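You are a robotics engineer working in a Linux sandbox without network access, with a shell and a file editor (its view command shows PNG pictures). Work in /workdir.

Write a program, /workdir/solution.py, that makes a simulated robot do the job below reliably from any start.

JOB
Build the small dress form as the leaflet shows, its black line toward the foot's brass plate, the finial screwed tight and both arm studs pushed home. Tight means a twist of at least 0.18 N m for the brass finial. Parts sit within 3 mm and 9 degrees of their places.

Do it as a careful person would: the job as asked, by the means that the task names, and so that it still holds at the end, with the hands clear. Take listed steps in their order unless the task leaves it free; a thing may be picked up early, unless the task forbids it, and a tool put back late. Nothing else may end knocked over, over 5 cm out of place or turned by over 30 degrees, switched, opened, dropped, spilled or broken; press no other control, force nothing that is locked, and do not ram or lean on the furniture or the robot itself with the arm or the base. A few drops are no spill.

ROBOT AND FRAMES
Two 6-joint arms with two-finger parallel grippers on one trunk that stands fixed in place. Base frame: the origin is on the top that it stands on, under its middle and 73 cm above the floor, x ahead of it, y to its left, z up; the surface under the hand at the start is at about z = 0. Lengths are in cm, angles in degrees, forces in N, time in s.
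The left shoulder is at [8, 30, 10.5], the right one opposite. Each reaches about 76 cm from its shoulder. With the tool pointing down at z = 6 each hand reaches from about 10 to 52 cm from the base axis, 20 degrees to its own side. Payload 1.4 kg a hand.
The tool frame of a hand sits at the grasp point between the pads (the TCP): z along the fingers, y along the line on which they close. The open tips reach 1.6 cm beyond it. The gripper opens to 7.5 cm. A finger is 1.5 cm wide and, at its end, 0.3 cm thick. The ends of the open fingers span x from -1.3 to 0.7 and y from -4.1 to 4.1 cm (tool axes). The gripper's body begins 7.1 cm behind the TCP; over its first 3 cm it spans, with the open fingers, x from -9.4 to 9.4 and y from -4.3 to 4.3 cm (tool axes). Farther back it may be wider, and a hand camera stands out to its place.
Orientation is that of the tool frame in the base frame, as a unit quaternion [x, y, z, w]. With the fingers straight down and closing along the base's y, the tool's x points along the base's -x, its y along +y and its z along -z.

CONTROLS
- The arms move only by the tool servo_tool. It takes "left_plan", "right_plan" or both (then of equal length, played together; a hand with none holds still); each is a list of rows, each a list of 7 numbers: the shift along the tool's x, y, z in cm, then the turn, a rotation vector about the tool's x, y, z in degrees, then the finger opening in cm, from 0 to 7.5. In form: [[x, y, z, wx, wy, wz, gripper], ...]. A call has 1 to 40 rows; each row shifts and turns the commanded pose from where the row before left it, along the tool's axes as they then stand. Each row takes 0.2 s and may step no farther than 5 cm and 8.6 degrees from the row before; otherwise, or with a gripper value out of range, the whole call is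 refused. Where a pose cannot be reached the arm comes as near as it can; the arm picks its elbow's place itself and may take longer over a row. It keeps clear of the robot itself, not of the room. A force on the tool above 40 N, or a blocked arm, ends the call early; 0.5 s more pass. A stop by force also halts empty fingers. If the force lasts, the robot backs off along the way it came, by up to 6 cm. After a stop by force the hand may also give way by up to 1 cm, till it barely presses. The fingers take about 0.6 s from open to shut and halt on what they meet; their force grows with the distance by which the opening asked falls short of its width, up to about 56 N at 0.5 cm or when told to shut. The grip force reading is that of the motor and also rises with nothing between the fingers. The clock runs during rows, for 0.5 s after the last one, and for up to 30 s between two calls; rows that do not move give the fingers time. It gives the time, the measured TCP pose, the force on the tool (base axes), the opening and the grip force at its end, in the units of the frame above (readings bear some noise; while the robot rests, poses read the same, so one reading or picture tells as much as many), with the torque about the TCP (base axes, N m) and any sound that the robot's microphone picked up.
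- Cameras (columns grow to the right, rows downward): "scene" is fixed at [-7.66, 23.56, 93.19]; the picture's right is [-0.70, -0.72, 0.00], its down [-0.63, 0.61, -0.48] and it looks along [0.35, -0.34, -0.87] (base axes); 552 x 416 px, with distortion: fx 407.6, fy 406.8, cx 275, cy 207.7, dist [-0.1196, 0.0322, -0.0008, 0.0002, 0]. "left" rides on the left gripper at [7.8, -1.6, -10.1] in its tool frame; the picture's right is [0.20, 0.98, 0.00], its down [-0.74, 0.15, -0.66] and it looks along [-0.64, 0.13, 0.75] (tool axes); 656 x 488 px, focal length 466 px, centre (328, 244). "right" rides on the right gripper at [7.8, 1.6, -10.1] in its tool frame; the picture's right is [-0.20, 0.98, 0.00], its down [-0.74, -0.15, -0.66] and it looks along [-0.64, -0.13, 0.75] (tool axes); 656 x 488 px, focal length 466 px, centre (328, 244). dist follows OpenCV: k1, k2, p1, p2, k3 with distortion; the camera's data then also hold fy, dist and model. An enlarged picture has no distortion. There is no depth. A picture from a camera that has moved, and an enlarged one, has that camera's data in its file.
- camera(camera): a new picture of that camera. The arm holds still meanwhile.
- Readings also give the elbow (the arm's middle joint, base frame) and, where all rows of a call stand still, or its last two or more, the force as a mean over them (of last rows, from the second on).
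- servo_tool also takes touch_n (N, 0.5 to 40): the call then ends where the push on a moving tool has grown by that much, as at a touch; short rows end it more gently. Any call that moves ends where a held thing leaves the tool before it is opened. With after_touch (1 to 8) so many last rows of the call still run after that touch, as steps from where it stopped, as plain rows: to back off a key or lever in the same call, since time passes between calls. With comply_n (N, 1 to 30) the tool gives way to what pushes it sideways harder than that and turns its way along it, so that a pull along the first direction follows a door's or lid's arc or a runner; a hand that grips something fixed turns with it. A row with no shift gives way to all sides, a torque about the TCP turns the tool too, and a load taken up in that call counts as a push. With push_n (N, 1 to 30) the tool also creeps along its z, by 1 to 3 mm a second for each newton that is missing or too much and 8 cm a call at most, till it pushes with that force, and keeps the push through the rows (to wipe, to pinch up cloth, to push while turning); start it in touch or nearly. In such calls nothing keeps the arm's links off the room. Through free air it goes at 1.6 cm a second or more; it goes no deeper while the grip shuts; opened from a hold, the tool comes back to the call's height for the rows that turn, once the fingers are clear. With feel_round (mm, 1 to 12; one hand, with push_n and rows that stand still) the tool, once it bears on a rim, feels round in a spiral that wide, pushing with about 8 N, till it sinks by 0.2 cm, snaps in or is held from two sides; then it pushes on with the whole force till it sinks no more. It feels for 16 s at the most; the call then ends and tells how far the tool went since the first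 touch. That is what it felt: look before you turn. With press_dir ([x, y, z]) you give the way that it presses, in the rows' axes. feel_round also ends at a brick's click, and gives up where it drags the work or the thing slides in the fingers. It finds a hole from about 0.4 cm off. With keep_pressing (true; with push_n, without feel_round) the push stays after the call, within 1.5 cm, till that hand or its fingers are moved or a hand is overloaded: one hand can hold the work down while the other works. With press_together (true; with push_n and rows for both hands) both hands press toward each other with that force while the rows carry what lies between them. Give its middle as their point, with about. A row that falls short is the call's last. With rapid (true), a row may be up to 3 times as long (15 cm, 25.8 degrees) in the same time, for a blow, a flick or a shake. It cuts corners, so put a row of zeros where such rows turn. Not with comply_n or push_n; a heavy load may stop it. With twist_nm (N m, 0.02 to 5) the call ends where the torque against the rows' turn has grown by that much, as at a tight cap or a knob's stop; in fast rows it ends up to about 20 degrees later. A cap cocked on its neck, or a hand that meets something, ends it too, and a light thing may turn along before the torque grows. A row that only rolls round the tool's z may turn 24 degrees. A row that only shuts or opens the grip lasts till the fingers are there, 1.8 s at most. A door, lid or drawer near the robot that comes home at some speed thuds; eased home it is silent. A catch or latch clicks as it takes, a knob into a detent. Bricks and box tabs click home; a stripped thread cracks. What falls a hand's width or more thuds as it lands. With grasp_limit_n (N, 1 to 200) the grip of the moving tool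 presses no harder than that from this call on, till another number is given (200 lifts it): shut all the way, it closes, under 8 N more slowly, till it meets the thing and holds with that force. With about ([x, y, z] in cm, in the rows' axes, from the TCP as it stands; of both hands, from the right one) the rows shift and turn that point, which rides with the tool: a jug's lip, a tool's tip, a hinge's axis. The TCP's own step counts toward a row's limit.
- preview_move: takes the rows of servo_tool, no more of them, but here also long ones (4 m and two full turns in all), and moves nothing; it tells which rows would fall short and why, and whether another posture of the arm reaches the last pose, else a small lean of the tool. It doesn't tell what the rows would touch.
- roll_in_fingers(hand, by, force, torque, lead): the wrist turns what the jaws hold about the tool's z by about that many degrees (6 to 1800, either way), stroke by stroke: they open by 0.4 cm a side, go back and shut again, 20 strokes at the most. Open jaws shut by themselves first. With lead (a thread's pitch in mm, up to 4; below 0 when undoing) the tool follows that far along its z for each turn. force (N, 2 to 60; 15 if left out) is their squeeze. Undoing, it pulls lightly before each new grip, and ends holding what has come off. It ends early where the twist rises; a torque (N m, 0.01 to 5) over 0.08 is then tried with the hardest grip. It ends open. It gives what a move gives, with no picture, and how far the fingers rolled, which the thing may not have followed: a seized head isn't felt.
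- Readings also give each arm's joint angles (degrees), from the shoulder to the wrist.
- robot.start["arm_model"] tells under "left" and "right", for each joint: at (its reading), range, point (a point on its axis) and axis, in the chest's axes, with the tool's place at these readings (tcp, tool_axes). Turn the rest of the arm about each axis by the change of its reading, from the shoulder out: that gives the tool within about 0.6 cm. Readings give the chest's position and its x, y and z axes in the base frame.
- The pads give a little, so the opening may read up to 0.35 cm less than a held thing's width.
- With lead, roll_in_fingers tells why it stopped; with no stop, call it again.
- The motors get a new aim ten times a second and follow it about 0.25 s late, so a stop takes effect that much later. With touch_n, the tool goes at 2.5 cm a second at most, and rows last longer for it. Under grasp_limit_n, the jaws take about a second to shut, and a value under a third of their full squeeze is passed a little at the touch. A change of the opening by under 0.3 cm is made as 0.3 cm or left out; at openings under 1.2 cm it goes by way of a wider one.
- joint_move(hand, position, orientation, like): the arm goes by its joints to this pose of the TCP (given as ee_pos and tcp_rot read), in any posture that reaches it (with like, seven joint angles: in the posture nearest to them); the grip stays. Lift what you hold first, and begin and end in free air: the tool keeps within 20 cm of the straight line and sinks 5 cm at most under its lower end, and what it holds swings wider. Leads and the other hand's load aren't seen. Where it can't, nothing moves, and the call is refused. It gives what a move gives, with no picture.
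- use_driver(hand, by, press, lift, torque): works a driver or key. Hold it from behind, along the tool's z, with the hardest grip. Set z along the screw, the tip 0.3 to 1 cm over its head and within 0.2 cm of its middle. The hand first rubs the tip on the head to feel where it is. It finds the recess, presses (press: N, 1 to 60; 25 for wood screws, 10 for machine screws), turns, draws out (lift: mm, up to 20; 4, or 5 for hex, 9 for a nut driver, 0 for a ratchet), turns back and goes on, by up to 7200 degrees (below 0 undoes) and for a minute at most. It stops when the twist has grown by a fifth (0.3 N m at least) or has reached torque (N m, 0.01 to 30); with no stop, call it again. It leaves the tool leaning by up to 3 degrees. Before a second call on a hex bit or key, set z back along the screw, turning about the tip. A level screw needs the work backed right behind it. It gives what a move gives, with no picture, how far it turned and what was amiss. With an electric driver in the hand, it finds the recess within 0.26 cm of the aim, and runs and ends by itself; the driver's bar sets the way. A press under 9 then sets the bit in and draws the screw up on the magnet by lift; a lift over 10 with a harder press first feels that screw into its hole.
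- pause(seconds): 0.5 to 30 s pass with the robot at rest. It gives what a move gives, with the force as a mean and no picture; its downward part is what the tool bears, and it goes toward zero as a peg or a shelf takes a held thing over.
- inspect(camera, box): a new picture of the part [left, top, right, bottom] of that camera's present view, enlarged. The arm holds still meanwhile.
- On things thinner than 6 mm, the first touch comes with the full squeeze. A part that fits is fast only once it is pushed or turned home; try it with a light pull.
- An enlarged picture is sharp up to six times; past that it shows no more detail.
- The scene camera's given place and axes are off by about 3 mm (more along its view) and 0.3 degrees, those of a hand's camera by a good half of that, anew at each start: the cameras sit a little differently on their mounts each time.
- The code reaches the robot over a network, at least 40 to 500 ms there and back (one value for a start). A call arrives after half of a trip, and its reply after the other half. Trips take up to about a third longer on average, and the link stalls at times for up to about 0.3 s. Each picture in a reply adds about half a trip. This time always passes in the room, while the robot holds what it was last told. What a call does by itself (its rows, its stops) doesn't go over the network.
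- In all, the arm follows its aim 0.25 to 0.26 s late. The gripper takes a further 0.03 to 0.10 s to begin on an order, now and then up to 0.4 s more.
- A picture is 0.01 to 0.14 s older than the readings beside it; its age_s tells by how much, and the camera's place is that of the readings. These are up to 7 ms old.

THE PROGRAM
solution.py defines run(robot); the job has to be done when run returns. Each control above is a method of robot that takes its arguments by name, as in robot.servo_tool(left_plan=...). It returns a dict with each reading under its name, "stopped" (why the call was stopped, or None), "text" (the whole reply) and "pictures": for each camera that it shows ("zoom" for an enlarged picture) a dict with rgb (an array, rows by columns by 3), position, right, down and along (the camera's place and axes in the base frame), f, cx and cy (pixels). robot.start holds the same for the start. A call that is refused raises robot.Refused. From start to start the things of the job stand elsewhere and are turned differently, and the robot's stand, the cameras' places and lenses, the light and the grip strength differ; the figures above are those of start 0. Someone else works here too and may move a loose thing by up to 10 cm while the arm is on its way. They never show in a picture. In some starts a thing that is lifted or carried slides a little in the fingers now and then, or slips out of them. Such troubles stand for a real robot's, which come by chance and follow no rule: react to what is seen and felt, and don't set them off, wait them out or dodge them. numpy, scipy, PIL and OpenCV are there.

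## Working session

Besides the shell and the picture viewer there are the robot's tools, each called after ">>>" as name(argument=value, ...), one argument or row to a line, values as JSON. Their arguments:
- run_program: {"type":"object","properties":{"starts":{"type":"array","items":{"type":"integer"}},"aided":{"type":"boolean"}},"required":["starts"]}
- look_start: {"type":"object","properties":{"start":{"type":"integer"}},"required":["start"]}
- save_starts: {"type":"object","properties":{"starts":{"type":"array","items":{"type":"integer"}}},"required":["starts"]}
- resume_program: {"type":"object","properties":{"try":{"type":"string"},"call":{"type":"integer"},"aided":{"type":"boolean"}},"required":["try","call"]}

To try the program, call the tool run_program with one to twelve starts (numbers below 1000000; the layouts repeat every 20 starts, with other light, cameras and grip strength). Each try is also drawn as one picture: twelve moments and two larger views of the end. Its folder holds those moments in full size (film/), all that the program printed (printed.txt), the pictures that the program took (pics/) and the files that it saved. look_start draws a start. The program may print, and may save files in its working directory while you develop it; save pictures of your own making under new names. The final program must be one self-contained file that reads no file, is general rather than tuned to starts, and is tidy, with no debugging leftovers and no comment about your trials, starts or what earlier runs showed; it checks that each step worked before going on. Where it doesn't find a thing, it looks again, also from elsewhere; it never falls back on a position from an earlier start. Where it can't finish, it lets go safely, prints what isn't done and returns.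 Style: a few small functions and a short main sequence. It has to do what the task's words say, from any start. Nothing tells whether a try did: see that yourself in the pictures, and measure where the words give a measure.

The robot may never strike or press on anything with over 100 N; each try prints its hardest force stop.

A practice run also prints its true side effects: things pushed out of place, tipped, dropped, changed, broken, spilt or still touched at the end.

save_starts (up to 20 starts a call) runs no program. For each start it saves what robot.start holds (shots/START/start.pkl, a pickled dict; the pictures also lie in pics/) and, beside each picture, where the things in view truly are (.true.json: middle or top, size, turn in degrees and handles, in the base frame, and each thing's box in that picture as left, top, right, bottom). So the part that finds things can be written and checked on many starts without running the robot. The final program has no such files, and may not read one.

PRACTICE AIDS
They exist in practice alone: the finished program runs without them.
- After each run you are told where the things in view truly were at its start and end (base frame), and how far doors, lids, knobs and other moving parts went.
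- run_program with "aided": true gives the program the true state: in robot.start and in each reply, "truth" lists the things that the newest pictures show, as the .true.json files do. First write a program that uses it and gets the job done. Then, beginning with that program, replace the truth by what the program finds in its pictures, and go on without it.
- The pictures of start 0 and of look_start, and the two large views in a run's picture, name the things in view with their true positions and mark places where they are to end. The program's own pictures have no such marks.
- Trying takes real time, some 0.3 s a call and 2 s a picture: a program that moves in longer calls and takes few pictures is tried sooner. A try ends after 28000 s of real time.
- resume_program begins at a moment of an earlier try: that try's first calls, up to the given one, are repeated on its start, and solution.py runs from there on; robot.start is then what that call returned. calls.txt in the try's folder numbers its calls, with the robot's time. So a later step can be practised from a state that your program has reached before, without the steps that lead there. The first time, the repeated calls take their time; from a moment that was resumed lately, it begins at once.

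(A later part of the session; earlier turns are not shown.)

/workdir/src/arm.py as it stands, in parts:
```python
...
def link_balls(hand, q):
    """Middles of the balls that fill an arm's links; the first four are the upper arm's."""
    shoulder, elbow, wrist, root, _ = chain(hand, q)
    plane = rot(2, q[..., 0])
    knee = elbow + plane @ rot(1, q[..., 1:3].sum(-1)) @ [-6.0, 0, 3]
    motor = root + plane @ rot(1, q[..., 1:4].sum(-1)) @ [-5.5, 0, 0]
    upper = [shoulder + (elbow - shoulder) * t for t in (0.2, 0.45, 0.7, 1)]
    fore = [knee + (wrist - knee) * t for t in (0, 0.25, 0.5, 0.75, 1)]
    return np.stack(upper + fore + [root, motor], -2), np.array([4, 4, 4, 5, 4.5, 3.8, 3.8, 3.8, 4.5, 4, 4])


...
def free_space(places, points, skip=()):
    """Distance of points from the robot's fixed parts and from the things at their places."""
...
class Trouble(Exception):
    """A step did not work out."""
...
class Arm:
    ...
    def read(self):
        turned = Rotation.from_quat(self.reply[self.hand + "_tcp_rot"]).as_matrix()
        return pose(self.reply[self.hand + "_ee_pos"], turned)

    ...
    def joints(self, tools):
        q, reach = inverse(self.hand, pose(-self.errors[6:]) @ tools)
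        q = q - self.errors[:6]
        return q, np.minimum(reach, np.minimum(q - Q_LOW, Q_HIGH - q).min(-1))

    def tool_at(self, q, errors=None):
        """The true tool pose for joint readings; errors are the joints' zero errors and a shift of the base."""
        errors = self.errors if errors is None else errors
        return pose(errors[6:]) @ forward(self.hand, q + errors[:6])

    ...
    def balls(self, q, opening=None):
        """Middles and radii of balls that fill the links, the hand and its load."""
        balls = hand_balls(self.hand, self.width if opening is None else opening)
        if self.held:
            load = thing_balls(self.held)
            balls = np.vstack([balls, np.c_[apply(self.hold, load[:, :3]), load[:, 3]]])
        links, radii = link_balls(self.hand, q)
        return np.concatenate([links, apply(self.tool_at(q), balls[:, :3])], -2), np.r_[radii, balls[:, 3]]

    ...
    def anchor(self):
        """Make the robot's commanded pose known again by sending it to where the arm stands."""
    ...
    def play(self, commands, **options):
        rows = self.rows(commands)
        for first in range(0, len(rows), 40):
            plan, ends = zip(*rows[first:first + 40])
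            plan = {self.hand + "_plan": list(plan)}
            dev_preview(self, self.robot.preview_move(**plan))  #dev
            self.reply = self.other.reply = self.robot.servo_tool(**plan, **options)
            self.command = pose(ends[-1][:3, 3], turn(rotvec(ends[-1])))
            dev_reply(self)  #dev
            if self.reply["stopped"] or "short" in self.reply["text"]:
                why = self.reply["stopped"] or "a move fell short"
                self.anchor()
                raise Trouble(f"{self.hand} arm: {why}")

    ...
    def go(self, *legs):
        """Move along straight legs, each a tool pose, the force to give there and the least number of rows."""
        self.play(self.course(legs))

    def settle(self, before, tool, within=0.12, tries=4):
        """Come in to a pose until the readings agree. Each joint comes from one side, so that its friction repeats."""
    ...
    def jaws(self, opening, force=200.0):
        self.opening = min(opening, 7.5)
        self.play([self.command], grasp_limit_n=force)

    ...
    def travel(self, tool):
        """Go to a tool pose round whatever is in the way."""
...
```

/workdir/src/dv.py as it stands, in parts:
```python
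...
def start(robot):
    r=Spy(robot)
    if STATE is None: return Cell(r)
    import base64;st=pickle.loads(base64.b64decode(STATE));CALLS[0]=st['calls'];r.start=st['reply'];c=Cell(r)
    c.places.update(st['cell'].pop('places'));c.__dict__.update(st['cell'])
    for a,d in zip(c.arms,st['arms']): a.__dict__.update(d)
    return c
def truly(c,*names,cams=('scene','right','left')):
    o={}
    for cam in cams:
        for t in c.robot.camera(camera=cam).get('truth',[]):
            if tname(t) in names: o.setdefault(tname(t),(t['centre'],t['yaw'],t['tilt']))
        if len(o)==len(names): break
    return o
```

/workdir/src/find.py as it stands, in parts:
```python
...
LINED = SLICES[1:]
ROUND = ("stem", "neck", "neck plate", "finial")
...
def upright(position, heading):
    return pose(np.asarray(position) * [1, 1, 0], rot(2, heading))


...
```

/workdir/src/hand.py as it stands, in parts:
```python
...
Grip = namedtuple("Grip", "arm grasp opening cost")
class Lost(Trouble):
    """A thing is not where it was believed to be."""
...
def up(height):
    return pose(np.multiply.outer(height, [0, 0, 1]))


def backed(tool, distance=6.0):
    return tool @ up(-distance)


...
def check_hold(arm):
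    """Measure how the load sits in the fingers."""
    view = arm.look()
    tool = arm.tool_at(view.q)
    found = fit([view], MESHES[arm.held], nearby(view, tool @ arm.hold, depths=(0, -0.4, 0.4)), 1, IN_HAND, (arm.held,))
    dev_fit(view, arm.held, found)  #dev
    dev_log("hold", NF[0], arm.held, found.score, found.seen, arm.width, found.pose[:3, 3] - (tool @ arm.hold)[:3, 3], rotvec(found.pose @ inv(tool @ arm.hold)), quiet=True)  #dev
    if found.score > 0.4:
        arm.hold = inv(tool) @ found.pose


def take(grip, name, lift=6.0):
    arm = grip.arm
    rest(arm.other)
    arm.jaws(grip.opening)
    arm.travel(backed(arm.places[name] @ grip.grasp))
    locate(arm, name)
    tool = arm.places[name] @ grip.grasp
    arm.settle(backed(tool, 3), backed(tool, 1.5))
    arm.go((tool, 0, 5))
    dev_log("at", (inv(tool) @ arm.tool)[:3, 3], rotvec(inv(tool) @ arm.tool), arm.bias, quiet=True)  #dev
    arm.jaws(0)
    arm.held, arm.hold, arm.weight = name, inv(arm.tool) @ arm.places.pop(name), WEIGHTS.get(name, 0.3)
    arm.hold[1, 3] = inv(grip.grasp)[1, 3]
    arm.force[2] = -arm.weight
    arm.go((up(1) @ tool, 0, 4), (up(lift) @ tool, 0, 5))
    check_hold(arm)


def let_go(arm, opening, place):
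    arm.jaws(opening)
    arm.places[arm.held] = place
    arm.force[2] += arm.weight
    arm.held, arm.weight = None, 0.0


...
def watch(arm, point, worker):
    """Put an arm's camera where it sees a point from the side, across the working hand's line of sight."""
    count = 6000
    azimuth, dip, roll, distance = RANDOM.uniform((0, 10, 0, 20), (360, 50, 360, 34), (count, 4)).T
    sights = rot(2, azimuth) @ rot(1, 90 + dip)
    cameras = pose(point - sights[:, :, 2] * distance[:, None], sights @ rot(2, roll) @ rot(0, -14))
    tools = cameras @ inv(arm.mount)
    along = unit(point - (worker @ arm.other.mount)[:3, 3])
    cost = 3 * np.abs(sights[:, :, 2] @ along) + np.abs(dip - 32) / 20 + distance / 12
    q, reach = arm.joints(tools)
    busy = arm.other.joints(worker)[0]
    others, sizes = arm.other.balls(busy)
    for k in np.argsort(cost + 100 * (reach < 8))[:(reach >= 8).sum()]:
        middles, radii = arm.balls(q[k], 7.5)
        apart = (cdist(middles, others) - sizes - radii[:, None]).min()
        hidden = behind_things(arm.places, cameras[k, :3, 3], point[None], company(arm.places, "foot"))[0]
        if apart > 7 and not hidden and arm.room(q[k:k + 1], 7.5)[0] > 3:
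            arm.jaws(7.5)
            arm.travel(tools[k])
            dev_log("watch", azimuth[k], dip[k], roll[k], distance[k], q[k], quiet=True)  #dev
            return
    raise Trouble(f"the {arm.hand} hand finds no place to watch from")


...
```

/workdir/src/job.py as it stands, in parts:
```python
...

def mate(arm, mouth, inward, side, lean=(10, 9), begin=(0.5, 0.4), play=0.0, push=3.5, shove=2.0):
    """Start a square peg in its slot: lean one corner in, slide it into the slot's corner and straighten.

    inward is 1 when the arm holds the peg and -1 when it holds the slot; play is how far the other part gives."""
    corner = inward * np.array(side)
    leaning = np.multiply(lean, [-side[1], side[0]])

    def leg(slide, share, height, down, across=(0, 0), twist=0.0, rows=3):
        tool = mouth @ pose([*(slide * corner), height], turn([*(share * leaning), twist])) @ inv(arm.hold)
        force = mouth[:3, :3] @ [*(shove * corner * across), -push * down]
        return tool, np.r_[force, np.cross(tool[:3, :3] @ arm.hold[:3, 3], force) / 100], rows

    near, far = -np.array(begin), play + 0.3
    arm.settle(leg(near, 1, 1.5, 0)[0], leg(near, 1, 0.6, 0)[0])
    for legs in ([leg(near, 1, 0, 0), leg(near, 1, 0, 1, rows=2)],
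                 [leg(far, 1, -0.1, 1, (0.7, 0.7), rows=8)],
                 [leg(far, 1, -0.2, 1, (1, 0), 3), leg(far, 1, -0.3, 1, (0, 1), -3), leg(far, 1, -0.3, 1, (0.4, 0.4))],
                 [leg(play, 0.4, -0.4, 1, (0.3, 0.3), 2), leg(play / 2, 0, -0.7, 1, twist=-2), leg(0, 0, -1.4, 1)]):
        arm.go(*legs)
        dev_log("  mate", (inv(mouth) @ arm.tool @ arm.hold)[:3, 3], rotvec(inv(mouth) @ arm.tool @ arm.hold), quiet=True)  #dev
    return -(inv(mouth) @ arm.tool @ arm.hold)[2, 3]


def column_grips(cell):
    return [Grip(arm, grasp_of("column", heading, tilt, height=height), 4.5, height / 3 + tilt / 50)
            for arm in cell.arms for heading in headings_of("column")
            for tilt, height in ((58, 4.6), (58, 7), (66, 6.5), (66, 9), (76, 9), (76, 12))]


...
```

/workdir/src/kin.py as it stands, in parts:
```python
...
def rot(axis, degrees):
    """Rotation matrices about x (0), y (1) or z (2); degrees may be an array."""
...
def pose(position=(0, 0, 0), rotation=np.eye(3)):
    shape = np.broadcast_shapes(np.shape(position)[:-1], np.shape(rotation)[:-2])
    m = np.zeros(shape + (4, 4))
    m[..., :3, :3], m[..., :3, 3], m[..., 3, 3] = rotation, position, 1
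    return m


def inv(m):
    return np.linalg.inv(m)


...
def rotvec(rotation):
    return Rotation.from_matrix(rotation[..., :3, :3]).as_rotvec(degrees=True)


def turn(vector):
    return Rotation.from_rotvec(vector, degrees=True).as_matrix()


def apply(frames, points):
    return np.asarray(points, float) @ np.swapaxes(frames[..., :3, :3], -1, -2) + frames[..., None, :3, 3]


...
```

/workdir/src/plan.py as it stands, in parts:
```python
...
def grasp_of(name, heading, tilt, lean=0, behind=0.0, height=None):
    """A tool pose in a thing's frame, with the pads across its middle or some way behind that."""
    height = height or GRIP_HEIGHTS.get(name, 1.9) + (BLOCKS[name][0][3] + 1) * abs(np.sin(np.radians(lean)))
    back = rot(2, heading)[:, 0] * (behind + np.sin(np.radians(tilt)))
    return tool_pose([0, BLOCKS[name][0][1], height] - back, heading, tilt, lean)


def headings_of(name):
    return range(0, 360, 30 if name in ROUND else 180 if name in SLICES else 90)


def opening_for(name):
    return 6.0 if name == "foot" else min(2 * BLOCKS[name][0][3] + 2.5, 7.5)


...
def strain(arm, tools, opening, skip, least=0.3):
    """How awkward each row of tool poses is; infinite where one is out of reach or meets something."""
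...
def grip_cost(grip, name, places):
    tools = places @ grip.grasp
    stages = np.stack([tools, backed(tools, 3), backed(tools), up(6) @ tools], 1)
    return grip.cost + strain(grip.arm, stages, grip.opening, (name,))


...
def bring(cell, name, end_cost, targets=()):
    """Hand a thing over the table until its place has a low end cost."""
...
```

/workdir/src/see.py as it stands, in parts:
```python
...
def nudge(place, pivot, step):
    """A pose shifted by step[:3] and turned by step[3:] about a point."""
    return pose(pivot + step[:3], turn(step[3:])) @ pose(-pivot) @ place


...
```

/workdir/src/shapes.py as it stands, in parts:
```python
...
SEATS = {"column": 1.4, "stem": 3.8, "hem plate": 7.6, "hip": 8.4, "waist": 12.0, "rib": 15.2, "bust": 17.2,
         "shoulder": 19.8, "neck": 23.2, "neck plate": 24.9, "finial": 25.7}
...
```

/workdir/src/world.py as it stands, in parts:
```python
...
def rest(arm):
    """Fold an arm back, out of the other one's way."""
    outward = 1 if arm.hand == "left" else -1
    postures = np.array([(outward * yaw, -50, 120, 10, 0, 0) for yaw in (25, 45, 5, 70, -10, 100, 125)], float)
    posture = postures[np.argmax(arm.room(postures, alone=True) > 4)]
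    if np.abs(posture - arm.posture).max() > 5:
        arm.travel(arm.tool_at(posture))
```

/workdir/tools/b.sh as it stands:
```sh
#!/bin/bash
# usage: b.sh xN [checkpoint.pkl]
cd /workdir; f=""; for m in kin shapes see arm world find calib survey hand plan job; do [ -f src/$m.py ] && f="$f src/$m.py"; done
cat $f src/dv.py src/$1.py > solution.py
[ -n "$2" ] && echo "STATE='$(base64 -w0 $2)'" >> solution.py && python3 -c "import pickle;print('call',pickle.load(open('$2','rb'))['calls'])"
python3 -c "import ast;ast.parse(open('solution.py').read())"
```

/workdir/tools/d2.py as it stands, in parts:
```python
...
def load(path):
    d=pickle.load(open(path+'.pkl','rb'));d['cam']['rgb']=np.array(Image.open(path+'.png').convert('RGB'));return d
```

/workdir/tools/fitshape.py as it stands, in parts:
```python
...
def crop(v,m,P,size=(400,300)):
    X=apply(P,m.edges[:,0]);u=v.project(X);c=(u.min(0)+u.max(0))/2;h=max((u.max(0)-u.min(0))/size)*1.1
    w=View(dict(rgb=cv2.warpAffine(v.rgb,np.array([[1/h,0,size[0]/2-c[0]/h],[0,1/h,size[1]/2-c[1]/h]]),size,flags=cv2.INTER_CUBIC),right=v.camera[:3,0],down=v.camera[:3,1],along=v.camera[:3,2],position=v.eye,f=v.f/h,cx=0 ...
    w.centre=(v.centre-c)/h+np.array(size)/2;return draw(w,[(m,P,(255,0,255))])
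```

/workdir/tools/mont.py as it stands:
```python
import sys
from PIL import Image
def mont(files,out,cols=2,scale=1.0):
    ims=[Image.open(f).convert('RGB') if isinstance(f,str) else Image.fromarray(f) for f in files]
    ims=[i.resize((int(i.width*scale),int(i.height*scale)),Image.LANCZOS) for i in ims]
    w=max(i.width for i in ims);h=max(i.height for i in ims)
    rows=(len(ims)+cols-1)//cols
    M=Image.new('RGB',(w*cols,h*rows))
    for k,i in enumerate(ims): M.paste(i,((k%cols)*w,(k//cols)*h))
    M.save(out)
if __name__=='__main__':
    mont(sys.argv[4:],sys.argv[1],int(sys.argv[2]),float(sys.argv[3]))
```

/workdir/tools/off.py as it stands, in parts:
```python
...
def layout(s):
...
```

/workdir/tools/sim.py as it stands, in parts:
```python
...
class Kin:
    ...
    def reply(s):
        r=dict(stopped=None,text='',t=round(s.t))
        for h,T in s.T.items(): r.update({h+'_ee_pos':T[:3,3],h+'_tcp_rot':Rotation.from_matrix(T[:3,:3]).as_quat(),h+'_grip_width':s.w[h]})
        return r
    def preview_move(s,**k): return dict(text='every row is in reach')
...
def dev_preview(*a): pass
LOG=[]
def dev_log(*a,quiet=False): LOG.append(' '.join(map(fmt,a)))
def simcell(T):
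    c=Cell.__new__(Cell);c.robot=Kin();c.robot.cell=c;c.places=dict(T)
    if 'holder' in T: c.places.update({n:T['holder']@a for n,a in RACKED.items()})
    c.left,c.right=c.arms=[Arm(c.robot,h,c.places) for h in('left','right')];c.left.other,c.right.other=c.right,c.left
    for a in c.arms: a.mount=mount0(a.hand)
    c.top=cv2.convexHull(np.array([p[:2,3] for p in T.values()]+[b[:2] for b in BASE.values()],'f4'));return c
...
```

View /workdir/v/m.png

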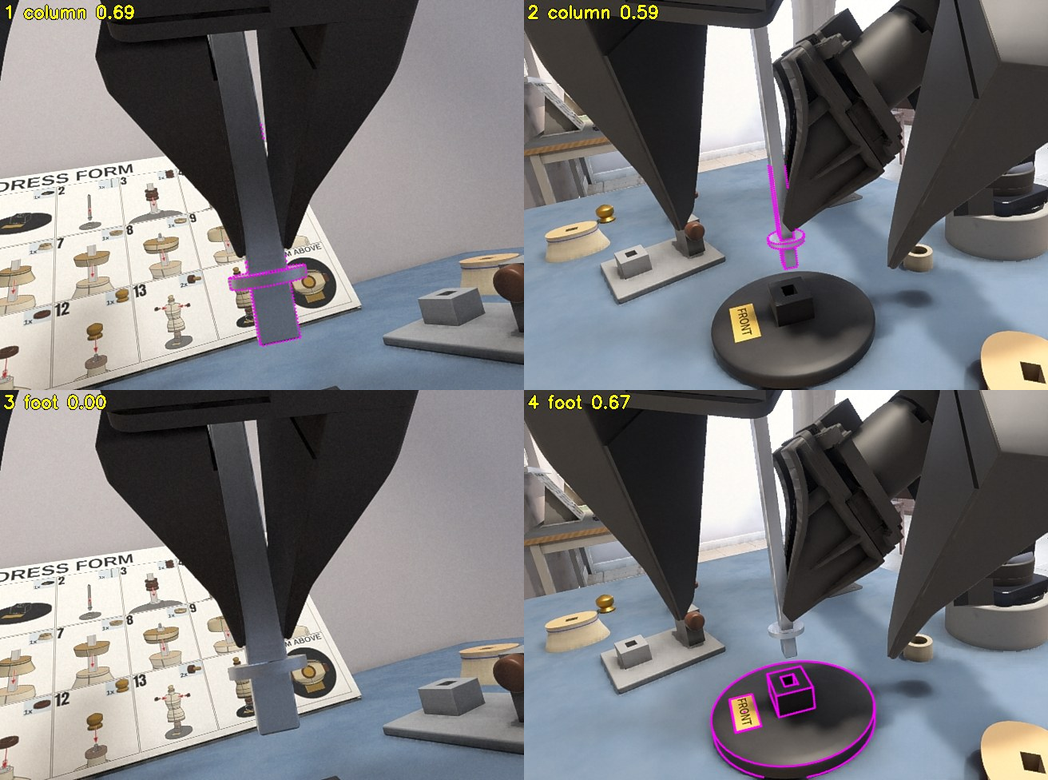

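```bash
cd /workdir; python3 - <<'EOF'
from PIL import Image
ims=[Image.open(f'runs/026_start5/f{k:03}.jpg').crop((230,230,430,488)).resize((300,387)) for k in (1,5,9,13)]
o=Image.new('RGB',(1200,387))
for i,m in enumerate(ims): o.paste(m,(300*i,0))
o.save('v/m.png')
EOF
```

```text
(no output)
```

View /workdir/v/m.png

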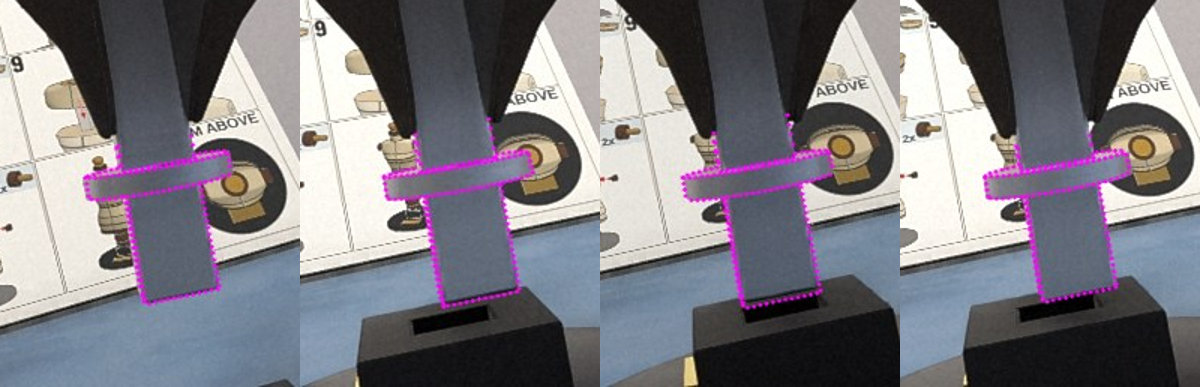

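```bash
cd /workdir
python3 - <<'EOF'
s=open('src/arm.py').read()
s=s.replace('''            dev_preview(self, self.robot.preview_move(**plan))  #dev
''','''            preview = self.robot.preview_move(**plan)["text"]
            if "short" in preview:
                dev_log("PREVIEW", preview)  #dev
                self.anchor()
                raise Trouble(f"the {self.hand} arm cannot go that way")
''')
open('src/arm.py','w').write(s)
s=open('src/hand.py').read()
s=s.replace('''    busy = arm.other.joints(worker)[0]
    others, sizes = arm.other.balls(busy)
''','''    leaning = [nudge(worker, point, np.array([0, 0, 0, x, y, 0])) for x in (-10, 10) for y in (-10, 10)]
    others, sizes = arm.other.balls(arm.other.joints(np.array(leaning))[0])
''')
s=s.replace('''apart = (cdist(middles, others) - sizes - radii[:, None]).min()''','''apart = min((cdist(middles, other) - sizes - radii[:, None]).min() for other in others)''')
s=s.replace("if apart > 7 and","if apart > 8 and")
open('src/hand.py','w').write(s)
s=open('src/job.py').read()
j=s.index('def column_grips')
s=s[:j]+'''def join(arm, name, mouth, inward, **how):
    """Line the load up with a thing's mouth and start it there, trying each corner in turn."""
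    hover = mouth @ up(2 - inward / 2) @ inv(arm.hold)
    arm.travel(up(1.5) @ hover)
    watch(arm.other, mouth[:3, 3] + [0, 0, 1], hover)
    sides = np.array([(1, 1), (-1, -1), (1, -1), (-1, 1)])
    leaning = pose([0, 0, 1], turn(11 * np.c_[-sides[:, 1], sides[:, 0], np.zeros(4)]))
    reach = arm.joints(mouth @ leaning @ inv(arm.hold))[1]
    dev_log("join", arm.held, reach, quiet=True)  #dev
    sides = sides[np.argsort(-reach)][:max((reach > 6).sum(), 1)]
    for attempt in range(10):
        arm.go((hover, 0, 5))
        found = line_up(arm, name, mouth)
        if mate(arm, found, inward, sides[attempt % len(sides)], **how) > 0.7:
            dev_log("joined", arm.held, attempt, quiet=True)  #dev
            return found
    raise Trouble(f"the {arm.held} does not go together with the {name}")


def lower(arm, seat, push=3.0):
    """Slide the load down to its seat, rocking it where it binds."""
    tool = seat @ inv(arm.hold)
    for attempt in range(12):
        height = (arm.tool @ arm.hold - seat)[2, 3]
        dev_log("  lower", (inv(seat) @ arm.tool @ arm.hold)[:3, 3], rotvec(inv(seat) @ arm.tool @ arm.hold), quiet=True)  #dev
        if height < 0.25 and attempt:
            return
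        goal = max(height - 4, 0)
        arm.go((up(goal) @ tool, (0, 0, -push if goal == 0 else -1), 8))
    raise Trouble(f"the {arm.held} does not slide down to its seat")


def symmetries(name):
    step = 360 if name in LINED else 15 if name in ROUND else 180
    return pose(rotation=rot(2, np.arange(0, 360, step)))


def build_grips(cell, name, foot):
    """For each arm, the grips with which it can put a part on the form."""
    if name == "column":
        slants = [(tilt, 0, height) for tilt, height in ((58, 4.6), (58, 7), (66, 6.5), (66, 9), (76, 9), (76, 12))]
        stages, opening = [1.4, 3.4, 9], 4.5
    else:
        slants = [(55, 0, 3.3) if name == "stem" else (46, 1.6 * (SEATS[name] < 14), None)]
        stages, opening = [SEATS[name], (SEATS[name] + 26) / 2, 26, 29.5], opening_for(name)
    grips = []
    for arm in cell.arms:
        for rank, (tilt, behind, height) in enumerate(slants):
            grasps = np.array([grasp_of(name, heading, tilt, 0, behind, height) for heading in headings_of(name)])
            tools = foot @ up(np.array(stages)) @ grasps[:, None]
            costs = strain(arm, np.concatenate([tools, backed(tools[:, :1], 4)], 1), opening, ("foot", *SEATS))
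            grips += [Grip(arm, grasp, opening, 2 * cost + rank / 2) for grasp, cost in zip(grasps, costs)
                      if cost < np.inf and (name not in ROUND or cost == costs.min())]
    return grips


def fetch(cell, name, grips):
    """Take a thing with one of the grips, after handing it over the table to where that is possible."""
    turns = symmetries(name)

    def costs(spots):
        places = (spots[:, None] @ turns).reshape(-1, 4, 4)
        return np.array([grip_cost(grip, name, places).reshape(len(spots), -1) for grip in grips])

    bring(cell, name, lambda spots: costs(spots).min((0, 2)))
    here = costs(cell.places[name][None])[:, 0]
    grip, by = np.unravel_index(here.argmin(), here.shape)
    cell.places[name] = cell.places[name] @ turns[by]
    take(grips[grip], name)
    return grips[grip]


def thread(cell, name):
    grip = fetch(cell, name, build_grips(cell, name, cell.places["foot"]))
    arm, foot = grip.arm, cell.places["foot"]
    checkpoint(cell, "took " + name)  #dev
    begin = (0.35, 0.3) if name in ROUND else (0.3, 0.12)
    mouth = join(arm, "column", foot @ up(25.4), -1, lean=(9, 7), begin=begin, play=1.2, push=3, shove=1.2)
    seat = pose([*foot[:2, 3], mouth[2, 3] - 25.4 + SEATS[name]], foot[:3, :3])
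    rest(arm.other)
    lower(arm, seat)
    let_go(arm, grip.opening, foot @ up(SEATS[name]))
    arm.go((backed(arm.aim, 4), 0, 5))
'''
s=s.replace("    arm.settle(leg(near, 1, 1.5, 0)[0], leg(near, 1, 0.6, 0)[0])","    arm.settle(leg(near, 1, 2 - inward / 2, 0)[0], leg(near, 1, 1.15 - 0.55 * inward, 0)[0])")
s=s.replace("[leg(near, 1, 0, 0), leg(near, 1, 0, 1, rows=2)]","[leg(near, 1, 0, 0, rows=5), leg(near, 1, 0, 1, rows=2)]")
open('src/job.py','w').write(s)
EOF
cat >> tools/sim.py <<'EOF'
def line_up(arm,name,mouth): return mouth
def checkpoint(c,tag): pass
def simck(path,s=5):
    st=pickle.load(open(path,'rb'));c=simcell(layout(s));c.places.clear();c.places.update(st['cell'].pop('places'));c.__dict__.update(st['cell'])
    for a,d in zip(c.arms,st['arms']): a.__dict__.update(d);c.robot.T[a.hand]=a.command;a.reply=st['reply']
    return c
EOF
cat > /tmp/t.py <<'EOF'
exec(open('/workdir/tools/sim.py').read())
c=simck('runs/025_start5/ck_column.pkl')
for n in list(SEATS)[1:-1]:
    t=time.time();LOG.clear()
    try: thread(c,n)
    except Trouble as e: print('TROUBLE',e);print(*LOG,sep='\n');break
    print(n,round(time.time()-t,1),c.robot.t,[l for l in LOG if l.startswith(('move','join ','watch'))])
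EOF
timeout 300 python3 -u /tmp/t.py
```

```text
stem 2.6 77.80000000000038 ['watch 64.50 34.35 246.61 29.50 [ -5.57 -46.54 126.87  53.91 -76.99 101.78]', 'join stem [59.9  12.34 35.83 39.59]']
hem plate 0.8 153.39999999999998 ['watch 334.79 21.41 30.37 31.80 [-94.71 -38.76  92.7   74.69 -35.43 -87.24]', 'join hem plate [15.68 38.47  3.53 46.89]']
hip 1.5 270.7999999999955 ['move hip left 1.00 1.13 inf [30.34 20.86]', 'watch 301.14 32.07 312.82 27.89 [  1.79 -44.69 126.85  49.78  73.21 -89.85]', 'join hip [14.57 37.3   2.04 45.91]']
waist 0.3 334.59999999999326 ['watch 323.03 25.35 341.58 30.64 [-20.03 -65.29 125.44  47.19  40.28 -93.26]', 'join waist [15.22 38.01  2.94 46.49]']
rib 1.8 436.59999999998956 ['move rib left 1.00 1.00 inf [21.93 18.58]', 'watch 330.31 17.42 36.00 33.13 [-101.27  -41.86   94.06   77.21  -39.2   -82.27]', 'join rib [15.08 38.37  2.73 46.48]']
bust 1.3 539.5999999999908 ['move bust left 1.00 1.10 inf [41.17 16.23]', 'watch 299.19 31.78 300.33 29.34 [   7.94  -50.44  130.67   50.7    77.64 -100.57]', 'join bust [15.21 38.57  2.97 46.61]']
shoulder 1.3 637.6000000000049 ['move shoulder left 1.00 1.00 inf [38.66  9.56]', 'watch 302.88 26.22 314.39 27.63 [   2.34  -53.73  140.07   26.84   75.36 -104.95]', 'join shoulder [16.02 39.21  3.9  47.25]']
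neck 2.5 706.8000000000154 ['watch 73.43 19.55 0.18 31.45 [117.49 -54.99 119.6   69.54  65.45 -70.04]', 'join neck [49.8   1.74 26.72 28.27]']
neck plate 2.4 772.000000000025 ['watch 302.90 10.34 44.15 28.74 [ -9.77 -32.53  98.86  77.35  54.21   8.44]', 'join neck plate [21.89 39.83  7.66 52.28]']
```

```bash
cd /workdir; cat > src/x15.py <<'EOF'
def run(robot):
    c=start(robot)
    for n in list(SEATS)[1:4]:
        try: thread(c,n)
        except Trouble as e: dev_log('TROUBLE',e,truly(c,n,'foot','column'));break
        checkpoint(c,n);dev_log(n,c.left.reply['t'],truly(c,n,'foot','column'))
EOF
tools/b.sh x15 runs/025_start5/ck_column.pkl
```

```text
call 336
```

>>> resume_program(
  try="025_start5",
  call=336,
  aided=true,
)

```text
start 5: the program ran to its end; ended at 641 s after 105 calls; force stops 0; side effects: none; picture: runs/027_start5/film.png
truly, at the start (base frame, cm): black foot middle [24.7, 0.1, 1.7], turned 162.0 degrees; column middle [36.3, -17.1, 13.5], turned -80.0 degrees; turned stem middle [29.0, -31.7, 1.9], turned -159.0 degrees; hem plate middle [32.5, 20.7, 0.4], turned 53.0 degrees; hip section middle [47.5, 38.6, 1.8], turned -56.0 degrees; waist section middle [43.4, -29.4, 1.6], turned -1.0 degrees; rib section middle [16.2, 14.5, 1.0], turned 43.0 degrees; bust section middle [44.4, 25.3, 1.3], turned -170.0 degrees; shoulder section middle [23.8, 35.7, 1.7], turned 167.0 degrees; neck section middle [10.3, -0.6, 0.9], turned 43.0 degrees; neck plate middle [25.9, -41.4, 0.4], turned 64.0 degrees; arm stud middle [29.2, -16.4, 4.0], turned 99.0 degrees; brass finial middle [39.6, -39.4, 1.4], turned 172.0 degrees; parts holder middle [33.3, -17.6, 2.5], turned -80.0 degrees; dress form leaflet middle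 [63.1, 1.9, 13.3], turned -93.0 degrees
truly, at the end (base frame, cm): black foot middle [25.4, 1.1, 1.7], turned 74.0 degrees; column middle [25.5, 1.0, 14.2], turned -106.0 degrees; turned stem middle [25.5, 1.1, 5.7], turned -130.0 degrees; hem plate middle [34.4, 23.6, 0.4], turned 50.0 degrees; hip section middle [47.5, 38.6, 1.8], turned -56.0 degrees; waist section middle [43.4, -29.4, 1.6], turned -1.0 degrees; rib section middle [16.2, 14.5, 1.0], turned 43.0 degrees; bust section middle [44.4, 25.3, 1.3], turned -170.0 degrees; shoulder section middle [23.8, 35.7, 1.7], turned 167.0 degrees; neck section middle [10.3, -0.6, 0.9], turned 43.0 degrees; neck plate middle [25.9, -41.4, 0.4], turned 64.0 degrees; brass finial middle [39.6, -39.4, 1.4], turned 172.0 degrees; parts holder middle [33.7, -17.5, 2.5], turned -80.0 degrees; dress form leaflet middle [63.1, 1.9, 13.3], turned -93.0 degrees
stem 582.30 {'foot': ([25.3, 0.6, 1.7], 79.0, 0), 'column': ([25.3, 0.6, 14.1], -102.0, 0), 'stem': ([25.3, 0.6, 5.7], -126.0, 0)}
   ! right 603.6 ['the right forearm leant on something, up to 4 N']
   ! right 606.4 ['the right forearm leant on something, up to 5 N']
   ! right 609.1 ['the right forearm leant on something, up to 4 N']
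   ! right 611.8 ['the right forearm leant on something, up to 4 N']
   ! right 613.9 ['the right forearm leant on something, up to 4 N']
   ! right 615.8 ['the right forearm leant on something, up to 4 N']
   ! right 618.8 ['the right forearm leant on something, up to 4 N']
TROUBLE the hem plate is not where it was {'foot': ([25.4, 1.1, 1.7], 74.0, 0), 'column': ([25.5, 1.0, 14.2], -106.0, 0), 'hem plate': ([34.4, 23.6, 0.4], 50.0, 0)}
```

```bash
cd /workdir; cat runs/027_start5/log.txt | cut -c1-100; ls runs/027_start5/*.jpg | wc -l; python3 tools/mont.py v/m.png 4 0.55 runs/027_start5/f0*.jpg
```

```text
locate 1 stem 0.70 0.91 [ 0.02 -0.33  0.15] [-0.2   0.28 -0.25]
   settle 0.54 0.54
   settle 0.21 0.24
   settle 0.18 0.24
   settle 0.13 0.40
at [0.   0.02 0.03] [-0.44 -0.22 -0.1 ] [-0.27  0.99 -0.9   0.33 -0.86 -0.52]
hold 2 stem 0.58 0.92 3.24 [ 0.13 -0.16  0.1 ] [0.17 0.25 0.02]
CK took stem 361 520.70
watch 64.50 34.35 246.61 29.50 [ -5.57 -46.54 126.87  53.91 -76.99 101.78]
join stem [59.55 12.88 36.13 40.26]
  tri 3 stem 0.61 0.94 [ 0.05  0.12 -0.03  0.29  0.13  0.  ]
  tri 4 stem 0.59 0.66 [-0.03  0.65 -0.24  0.36  0.31 -0.01]
  tri 5 column 0.59 0.18 [ 0.54 -0.05 -0.19  0.76  0.47 -0.33]
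  tri 6 column 0.45 0.35 [ 0.07  0.35 -0.17  0.14  0.93 -1.35]
   settle 0.16 0.52
   settle 0.15 0.22
   settle 0.10 0.11
  mate [ 0.35  0.49 -0.24] [-8.89  7.07  0.11]
  mate [-0.67 -0.84 -1.08] [-8.33  5.41  0.39]
  mate [-1.02 -0.8  -1.15] [-8.05  5.92 -0.61]
  mate [-0.13  0.29 -2.5 ] [ 1.55 -0.79 -0.47]
joined stem 0
  lower [ 0.13  0.27 19.1 ] [ 2.39 -1.26 -1.35]
  lower [ 0.33  0.41 14.35] [ 0.64 -0.96 -0.18]
  lower [0.24 0.45 9.68] [ 0.54 -0.91 -0.07]
  lower [0.08 0.2  6.08] [-0.66  0.79  0.02]
  lower [0.03 0.19 2.41] [-0.63  0.62  0.25]
  lower [0.04 0.18 0.14] [-0.62  0.72  0.2 ]
CK stem 403 582.30
stem 582.30 {'foot': ([25.3, 0.6, 1.7], 79.0, 0), 'column': ([25.3, 0.6, 14.1], -102.0, 0), 'stem': 
locate 7 hem plate 0.74 1.00 [0.6  0.21 0.16] [-0.07  0.38  1.63]
   settle 1.07 0.52
   settle 0.54 0.90
   settle 0.19 0.41
   settle 0.10 0.24
at [-0.2   0.07  0.01] [ 0.18 -0.07  0.18] [-1.15  1.52 -0.25 -0.84 -0.28 -0.24]
hold 8 hem plate 0.29 0.91 0.00 [ 0.79 -0.87  0.65] [-0.08  0.38  0.08]
CK took hem plate 428 618.80
watch 334.79 21.41 30.37 31.80 [-94.71 -38.76  92.7   74.69 -35.43 -87.24]
join hem plate [16.18 39.36  4.08 47.48]
  tri 9 hem plate 0.14 0.97 [ 0.88 -0.37 -0.53 -0.27 -0.33  0.02]
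  tri 10 hem plate 0.18 0.94 [ 0.06  1.01  0.2  -1.09  0.78  0.27]
TROUBLE the hem plate is not where it was {'foot': ([25.4, 1.1, 1.7], 74.0, 0), 'column': ([25.5, 1.
10
```

View /workdir/v/m.png

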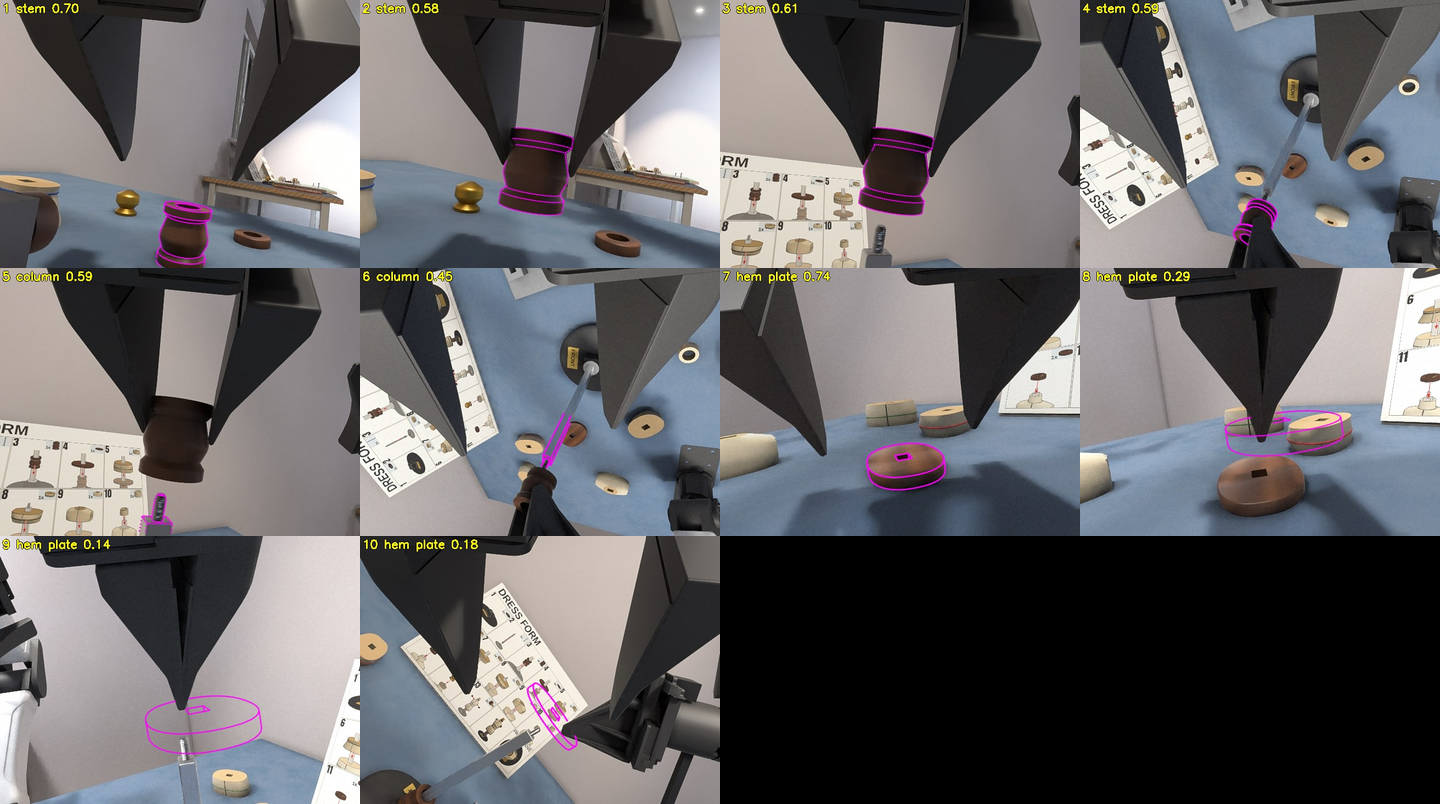

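View /workdir/runs/027_start5/film.png

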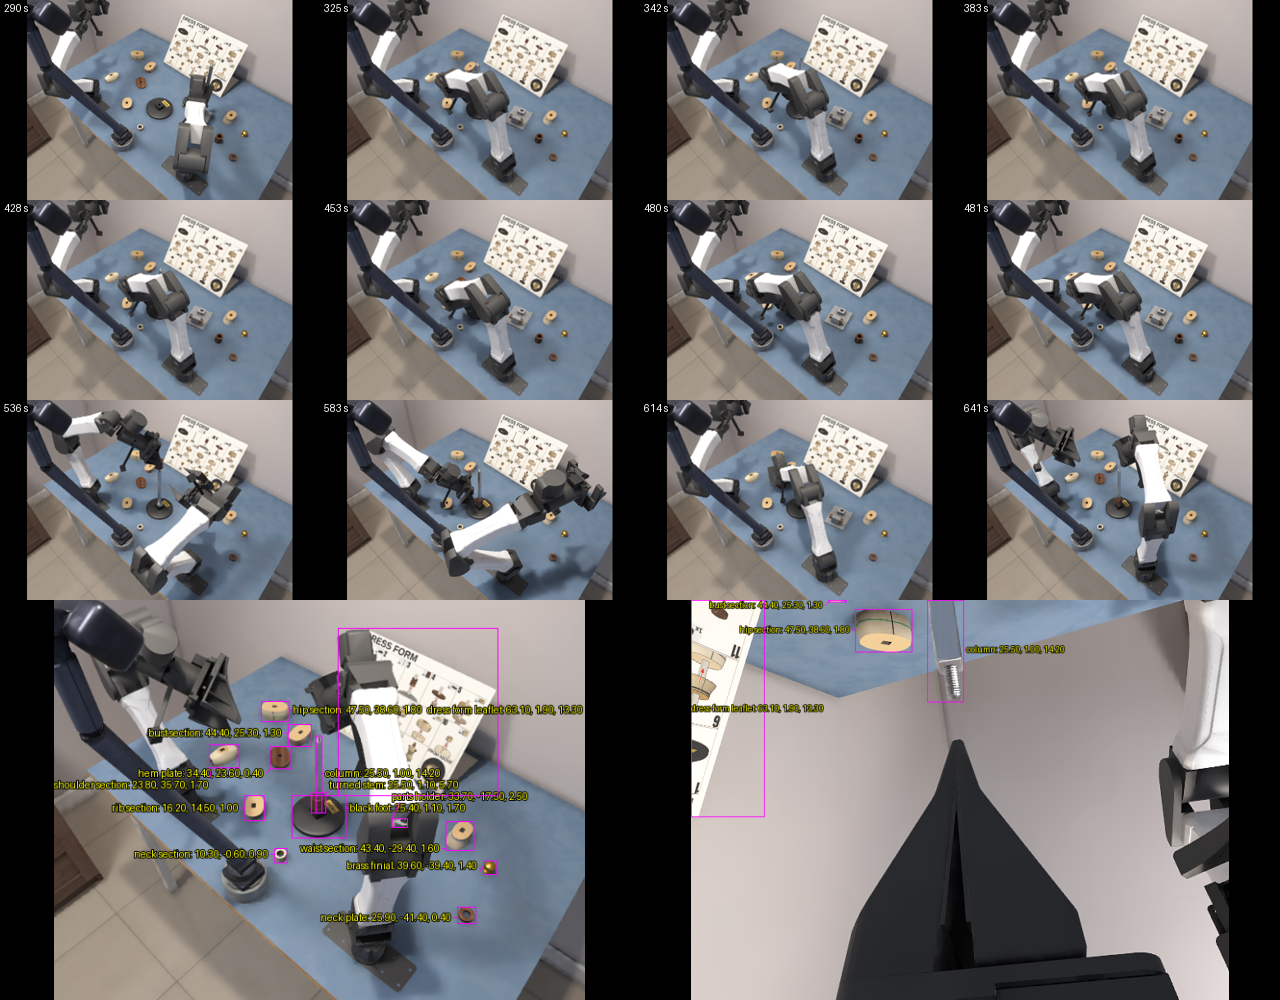

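```bash
cd /workdir; cat > /tmp/t.py <<'EOF'
exec(open('/workdir/tools/sim.py').read())
c=simck('runs/027_start5/ck_took_hem_plate.pkl');a=c.right
col={'column':upright((25.3,.6,0),-101)@up(1.4)}
for dz in(0,-6):
    q=a.joints(up(dz)@a.tool)[0];P,r=a.balls(q);print(q,'\n',(free_space(col,P)-r)[:11]);print(P[6:11])
print(c.places['foot'][:3,3],c.places['column'][:3,3])
EOF
timeout 300 python3 -u /tmp/t.py; sed -n 404,430p runs/027_start5/calls.txt | cut -c1-150
```

```text
[64.36 35.22 81.66 17.38  6.88  4.59] 
 [-3.95  2.48  9.07 12.31 11.6   7.27  2.81  0.3   1.85  7.16 10.86]
[[19.93 -0.97 31.2 ]
 [22.01  3.35 28.77]
 [24.08  7.68 26.34]
 [26.38 12.45 21.17]
 [28.04 15.92 25.11]]
[64.36 39.79 88.42  6.06  6.88  4.59] 
 [-3.62  2.53  9.11 11.84  8.4   4.16  0.43 -0.12  1.91  7.23 10.92]
[[20.46  0.12 27.  ]
 [22.28  3.93 23.67]
 [24.11  7.74 20.35]
 [26.4  12.51 15.18]
 [28.07 15.97 19.12]]
[26.29  0.89  0.08] [26.31  0.88  1.46]
404 582.6 s camera
405 583.2 s preview_move
406 588.4 s servo_tool
407 588.8 s preview_move
408 589.8 s servo_tool
409 590.6 s preview_move
410 598.6 s servo_tool
411 598.9 s camera
412 599.5 s preview_move
413 601.0 s servo_tool
414 601.2 s preview_move
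415 603.6 s servo_tool
416 604.0 s preview_move
417 606.4 s servo_tool
418 606.7 s preview_move
419 609.1 s servo_tool
420 609.4 s preview_move
421 611.8 s servo_tool
422 612.1 s preview_move
423 613.9 s servo_tool
424 614.2 s preview_move
425 615.8 s servo_tool
426 616.1 s preview_move
427 618.8 s servo_tool
428 619.0 s camera
429 619.6 s preview_move
430 628.4 s servo_tool
```

```bash
cd /workdir
python3 - <<'EOF'
s=open('src/arm.py').read()
s=s.replace("return np.concatenate([links, apply(self.tool_at(q), balls[:, :3])], -2), np.r_[radii, balls[:, 3]]",
"middles = np.concatenate([links + self.errors[6:], apply(self.tool_at(q), balls[:, :3])], -2)\n        return middles, np.r_[radii, balls[:, 3]]")
s=s.replace("np.array([4, 4, 4, 5, 4.5, 3.8, 3.8, 3.8, 4.5, 4, 4])","np.array([4, 4, 4.5, 5.5, 6, 6, 6, 6, 6, 5, 5])")
open('src/arm.py','w').write(s)
s=open('src/hand.py').read()
s=s.replace('''    arm.jaws(0)
''','''    arm.jaws(0)
    dev_log("shut", name, arm.width, quiet=True)  #dev
''')
s=s.replace('''    """Measure how the load sits in the fingers."""
''','''    """Measure how the load sits in the fingers."""
    if arm.width < 0.5:
        raise Lost(arm.held)
''')
s=s.replace("if apart > 8 and","if apart > 7 and")
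open('src/hand.py','w').write(s)
s=open('src/job.py').read()
s=s.replace("(46, 1.6 * (SEATS[name] < 14), None)","(45, 0.15 if \"plate\" in name else 0.3, None)")
s=s.replace('''def lower(arm''','''def swing_back(arm):
    """Let the threaded part pivot in a light grip, so that the gripper's body will pass beside the column."""
    arm.jaws(0, 10)
    arm.go((arm.aim @ SWING, 0, 8))
    arm.hold = inv(SWING) @ arm.hold


def lower(arm''')
s=s.replace('''    rest(arm.other)
    lower(arm, seat)
''','''    rest(arm.other)
    if name in SWUNG:
        lower(arm, up(21 - SEATS[name]) @ seat, 0)
        swing_back(arm)
    lower(arm, seat)
''')
s=s.replace('''def mate(arm''','''SWUNG = ("hem plate", "hip", "waist")
SWING = up(1.2) @ pose(rotation=rot(1, -11)) @ up(-1.2)


def mate(arm''')
s=s.replace('''            costs = strain(arm, np.conc''','''            if name in SWUNG:
                tools[:, :2] = tools[:, :2] @ SWING
            costs = strain(arm, np.conc''')
open('src/job.py','w').write(s)
EOF
cat > src/x15.py <<'EOF'
def run(robot):
    c=start(robot)
    for n in list(SEATS)[2:-1]:
        try: thread(c,n)
        except Trouble as e: dev_log('TROUBLE',e,truly(c,n,'foot','column'));break
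        checkpoint(c,n);dev_log(n,c.left.reply['t'],truly(c,n,'foot'))
EOF
cat > /tmp/t.py <<'EOF'
exec(open('/workdir/tools/sim.py').read())
c=simck('runs/027_start5/ck_stem.pkl')
def lower(arm,seat,push=3): arm.go((seat@inv(arm.hold),0,8))
for n in list(SEATS)[2:-1]:
    t=time.time();LOG.clear()
    try: thread(c,n)
    except Trouble as e: print('TROUBLE',e);print(*LOG,sep='\n');break
    print(n,round(time.time()-t,1),round(c.robot.t),[l for l in LOG if l.startswith(('move',))])
EOF
timeout 300 python3 -u /tmp/t.py; tools/b.sh x15 runs/027_start5/ck_stem.pkl
```

```text
hem plate 2.3 110 ['move hem plate left 1.00 1.00 inf [16.52 -7.3 ]']
hip 1.3 218 ['move hip left 1.00 1.13 inf [35.67  9.81]']
waist 0.4 282 []
rib 1.7 385 ['move rib left 1.00 1.00 inf [12.17  9.06]']
bust 1.7 489 ['move bust left 1.00 1.12 inf [28.65 19.75]']
shoulder 1.6 588 ['move shoulder left 1.00 1.00 inf [23.38 28.4 ]']
neck 2.5 648 []
neck plate 2.4 709 []
call 403
```

>>> resume_program(
  try="027_start5",
  call=403,
  aided=true,
)

```text
start 5: the program ran to its end; ended at 718 s after 94 calls; force stops 0; side effects: none; picture: runs/028_start5/film.png
truly, at the start (base frame, cm): black foot middle [24.7, 0.1, 1.7], turned 162.0 degrees; column middle [36.3, -17.1, 13.5], turned -80.0 degrees; turned stem middle [29.0, -31.7, 1.9], turned -159.0 degrees; hem plate middle [32.5, 20.7, 0.4], turned 53.0 degrees; hip section middle [47.5, 38.6, 1.8], turned -56.0 degrees; waist section middle [43.4, -29.4, 1.6], turned -1.0 degrees; rib section middle [16.2, 14.5, 1.0], turned 43.0 degrees; bust section middle [44.4, 25.3, 1.3], turned -170.0 degrees; shoulder section middle [23.8, 35.7, 1.7], turned 167.0 degrees; neck section middle [10.3, -0.6, 0.9], turned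 43.0 degrees; neck plate middle [25.9, -41.4, 0.4], turned 64.0 degrees; arm stud middle [29.2, -16.4, 4.0], turned 99.0 degrees; brass finial middle [39.6, -39.4, 1.4], turned 172.0 degrees; parts holder middle [33.3, -17.6, 2.5], turned -80.0 degrees; dress form leaflet middle [63.1, 1.9, 13.3], turned -93.0 degrees
truly, at the end (base frame, cm): black foot middle [25.2, 0.6, 1.7], turned 78.0 degrees; column middle [25.3, 0.5, 14.2], turned -102.0 degrees; turned stem middle [25.2, 0.6, 5.7], turned -125.0 degrees; hem plate middle [25.2, 0.5, 8.0], turned -102.0 degrees; hip section middle [47.5, 38.6, 1.8], turned -56.0 degrees; waist section middle [43.4, -29.4, 1.6], turned -1.0 degrees; rib section middle [16.2, 14.5, 1.0], turned 43.0 degrees; bust section middle [44.4, 25.3, 1.3], turned -170.0 degrees; shoulder section middle [23.8, 35.7, 1.7], turned 167.0 degrees; neck section middle [10.3, -0.6, 0.9], turned 43.0 degrees; neck plate middle [25.9, -41.4, 0.4], turned 64.0 degrees; brass finial middle [39.6, -39.4, 1.4], turned 172.0 degrees; parts holder middle [33.7, -17.5, 2.5], turned -80.0 degrees; dress form leaflet middle [63.1, 1.9, 13.3], turned -93.0 degrees
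   ! right 716.0 ["right hand out of reach, approached as far as the arm can: row 1 (row 1: the arm can't take that pose from this posture; short by 0.0 cm and 3.0 degrees)"]
TROUBLE right arm: a move fell short {'foot': ([25.2, 0.6, 1.7], 78.0, 0), 'column': ([25.3, 0.5, 14.2], -102.0, 0), 'hem plate': ([25.2, 0.5, 8.0], -102.0, 0)}
```

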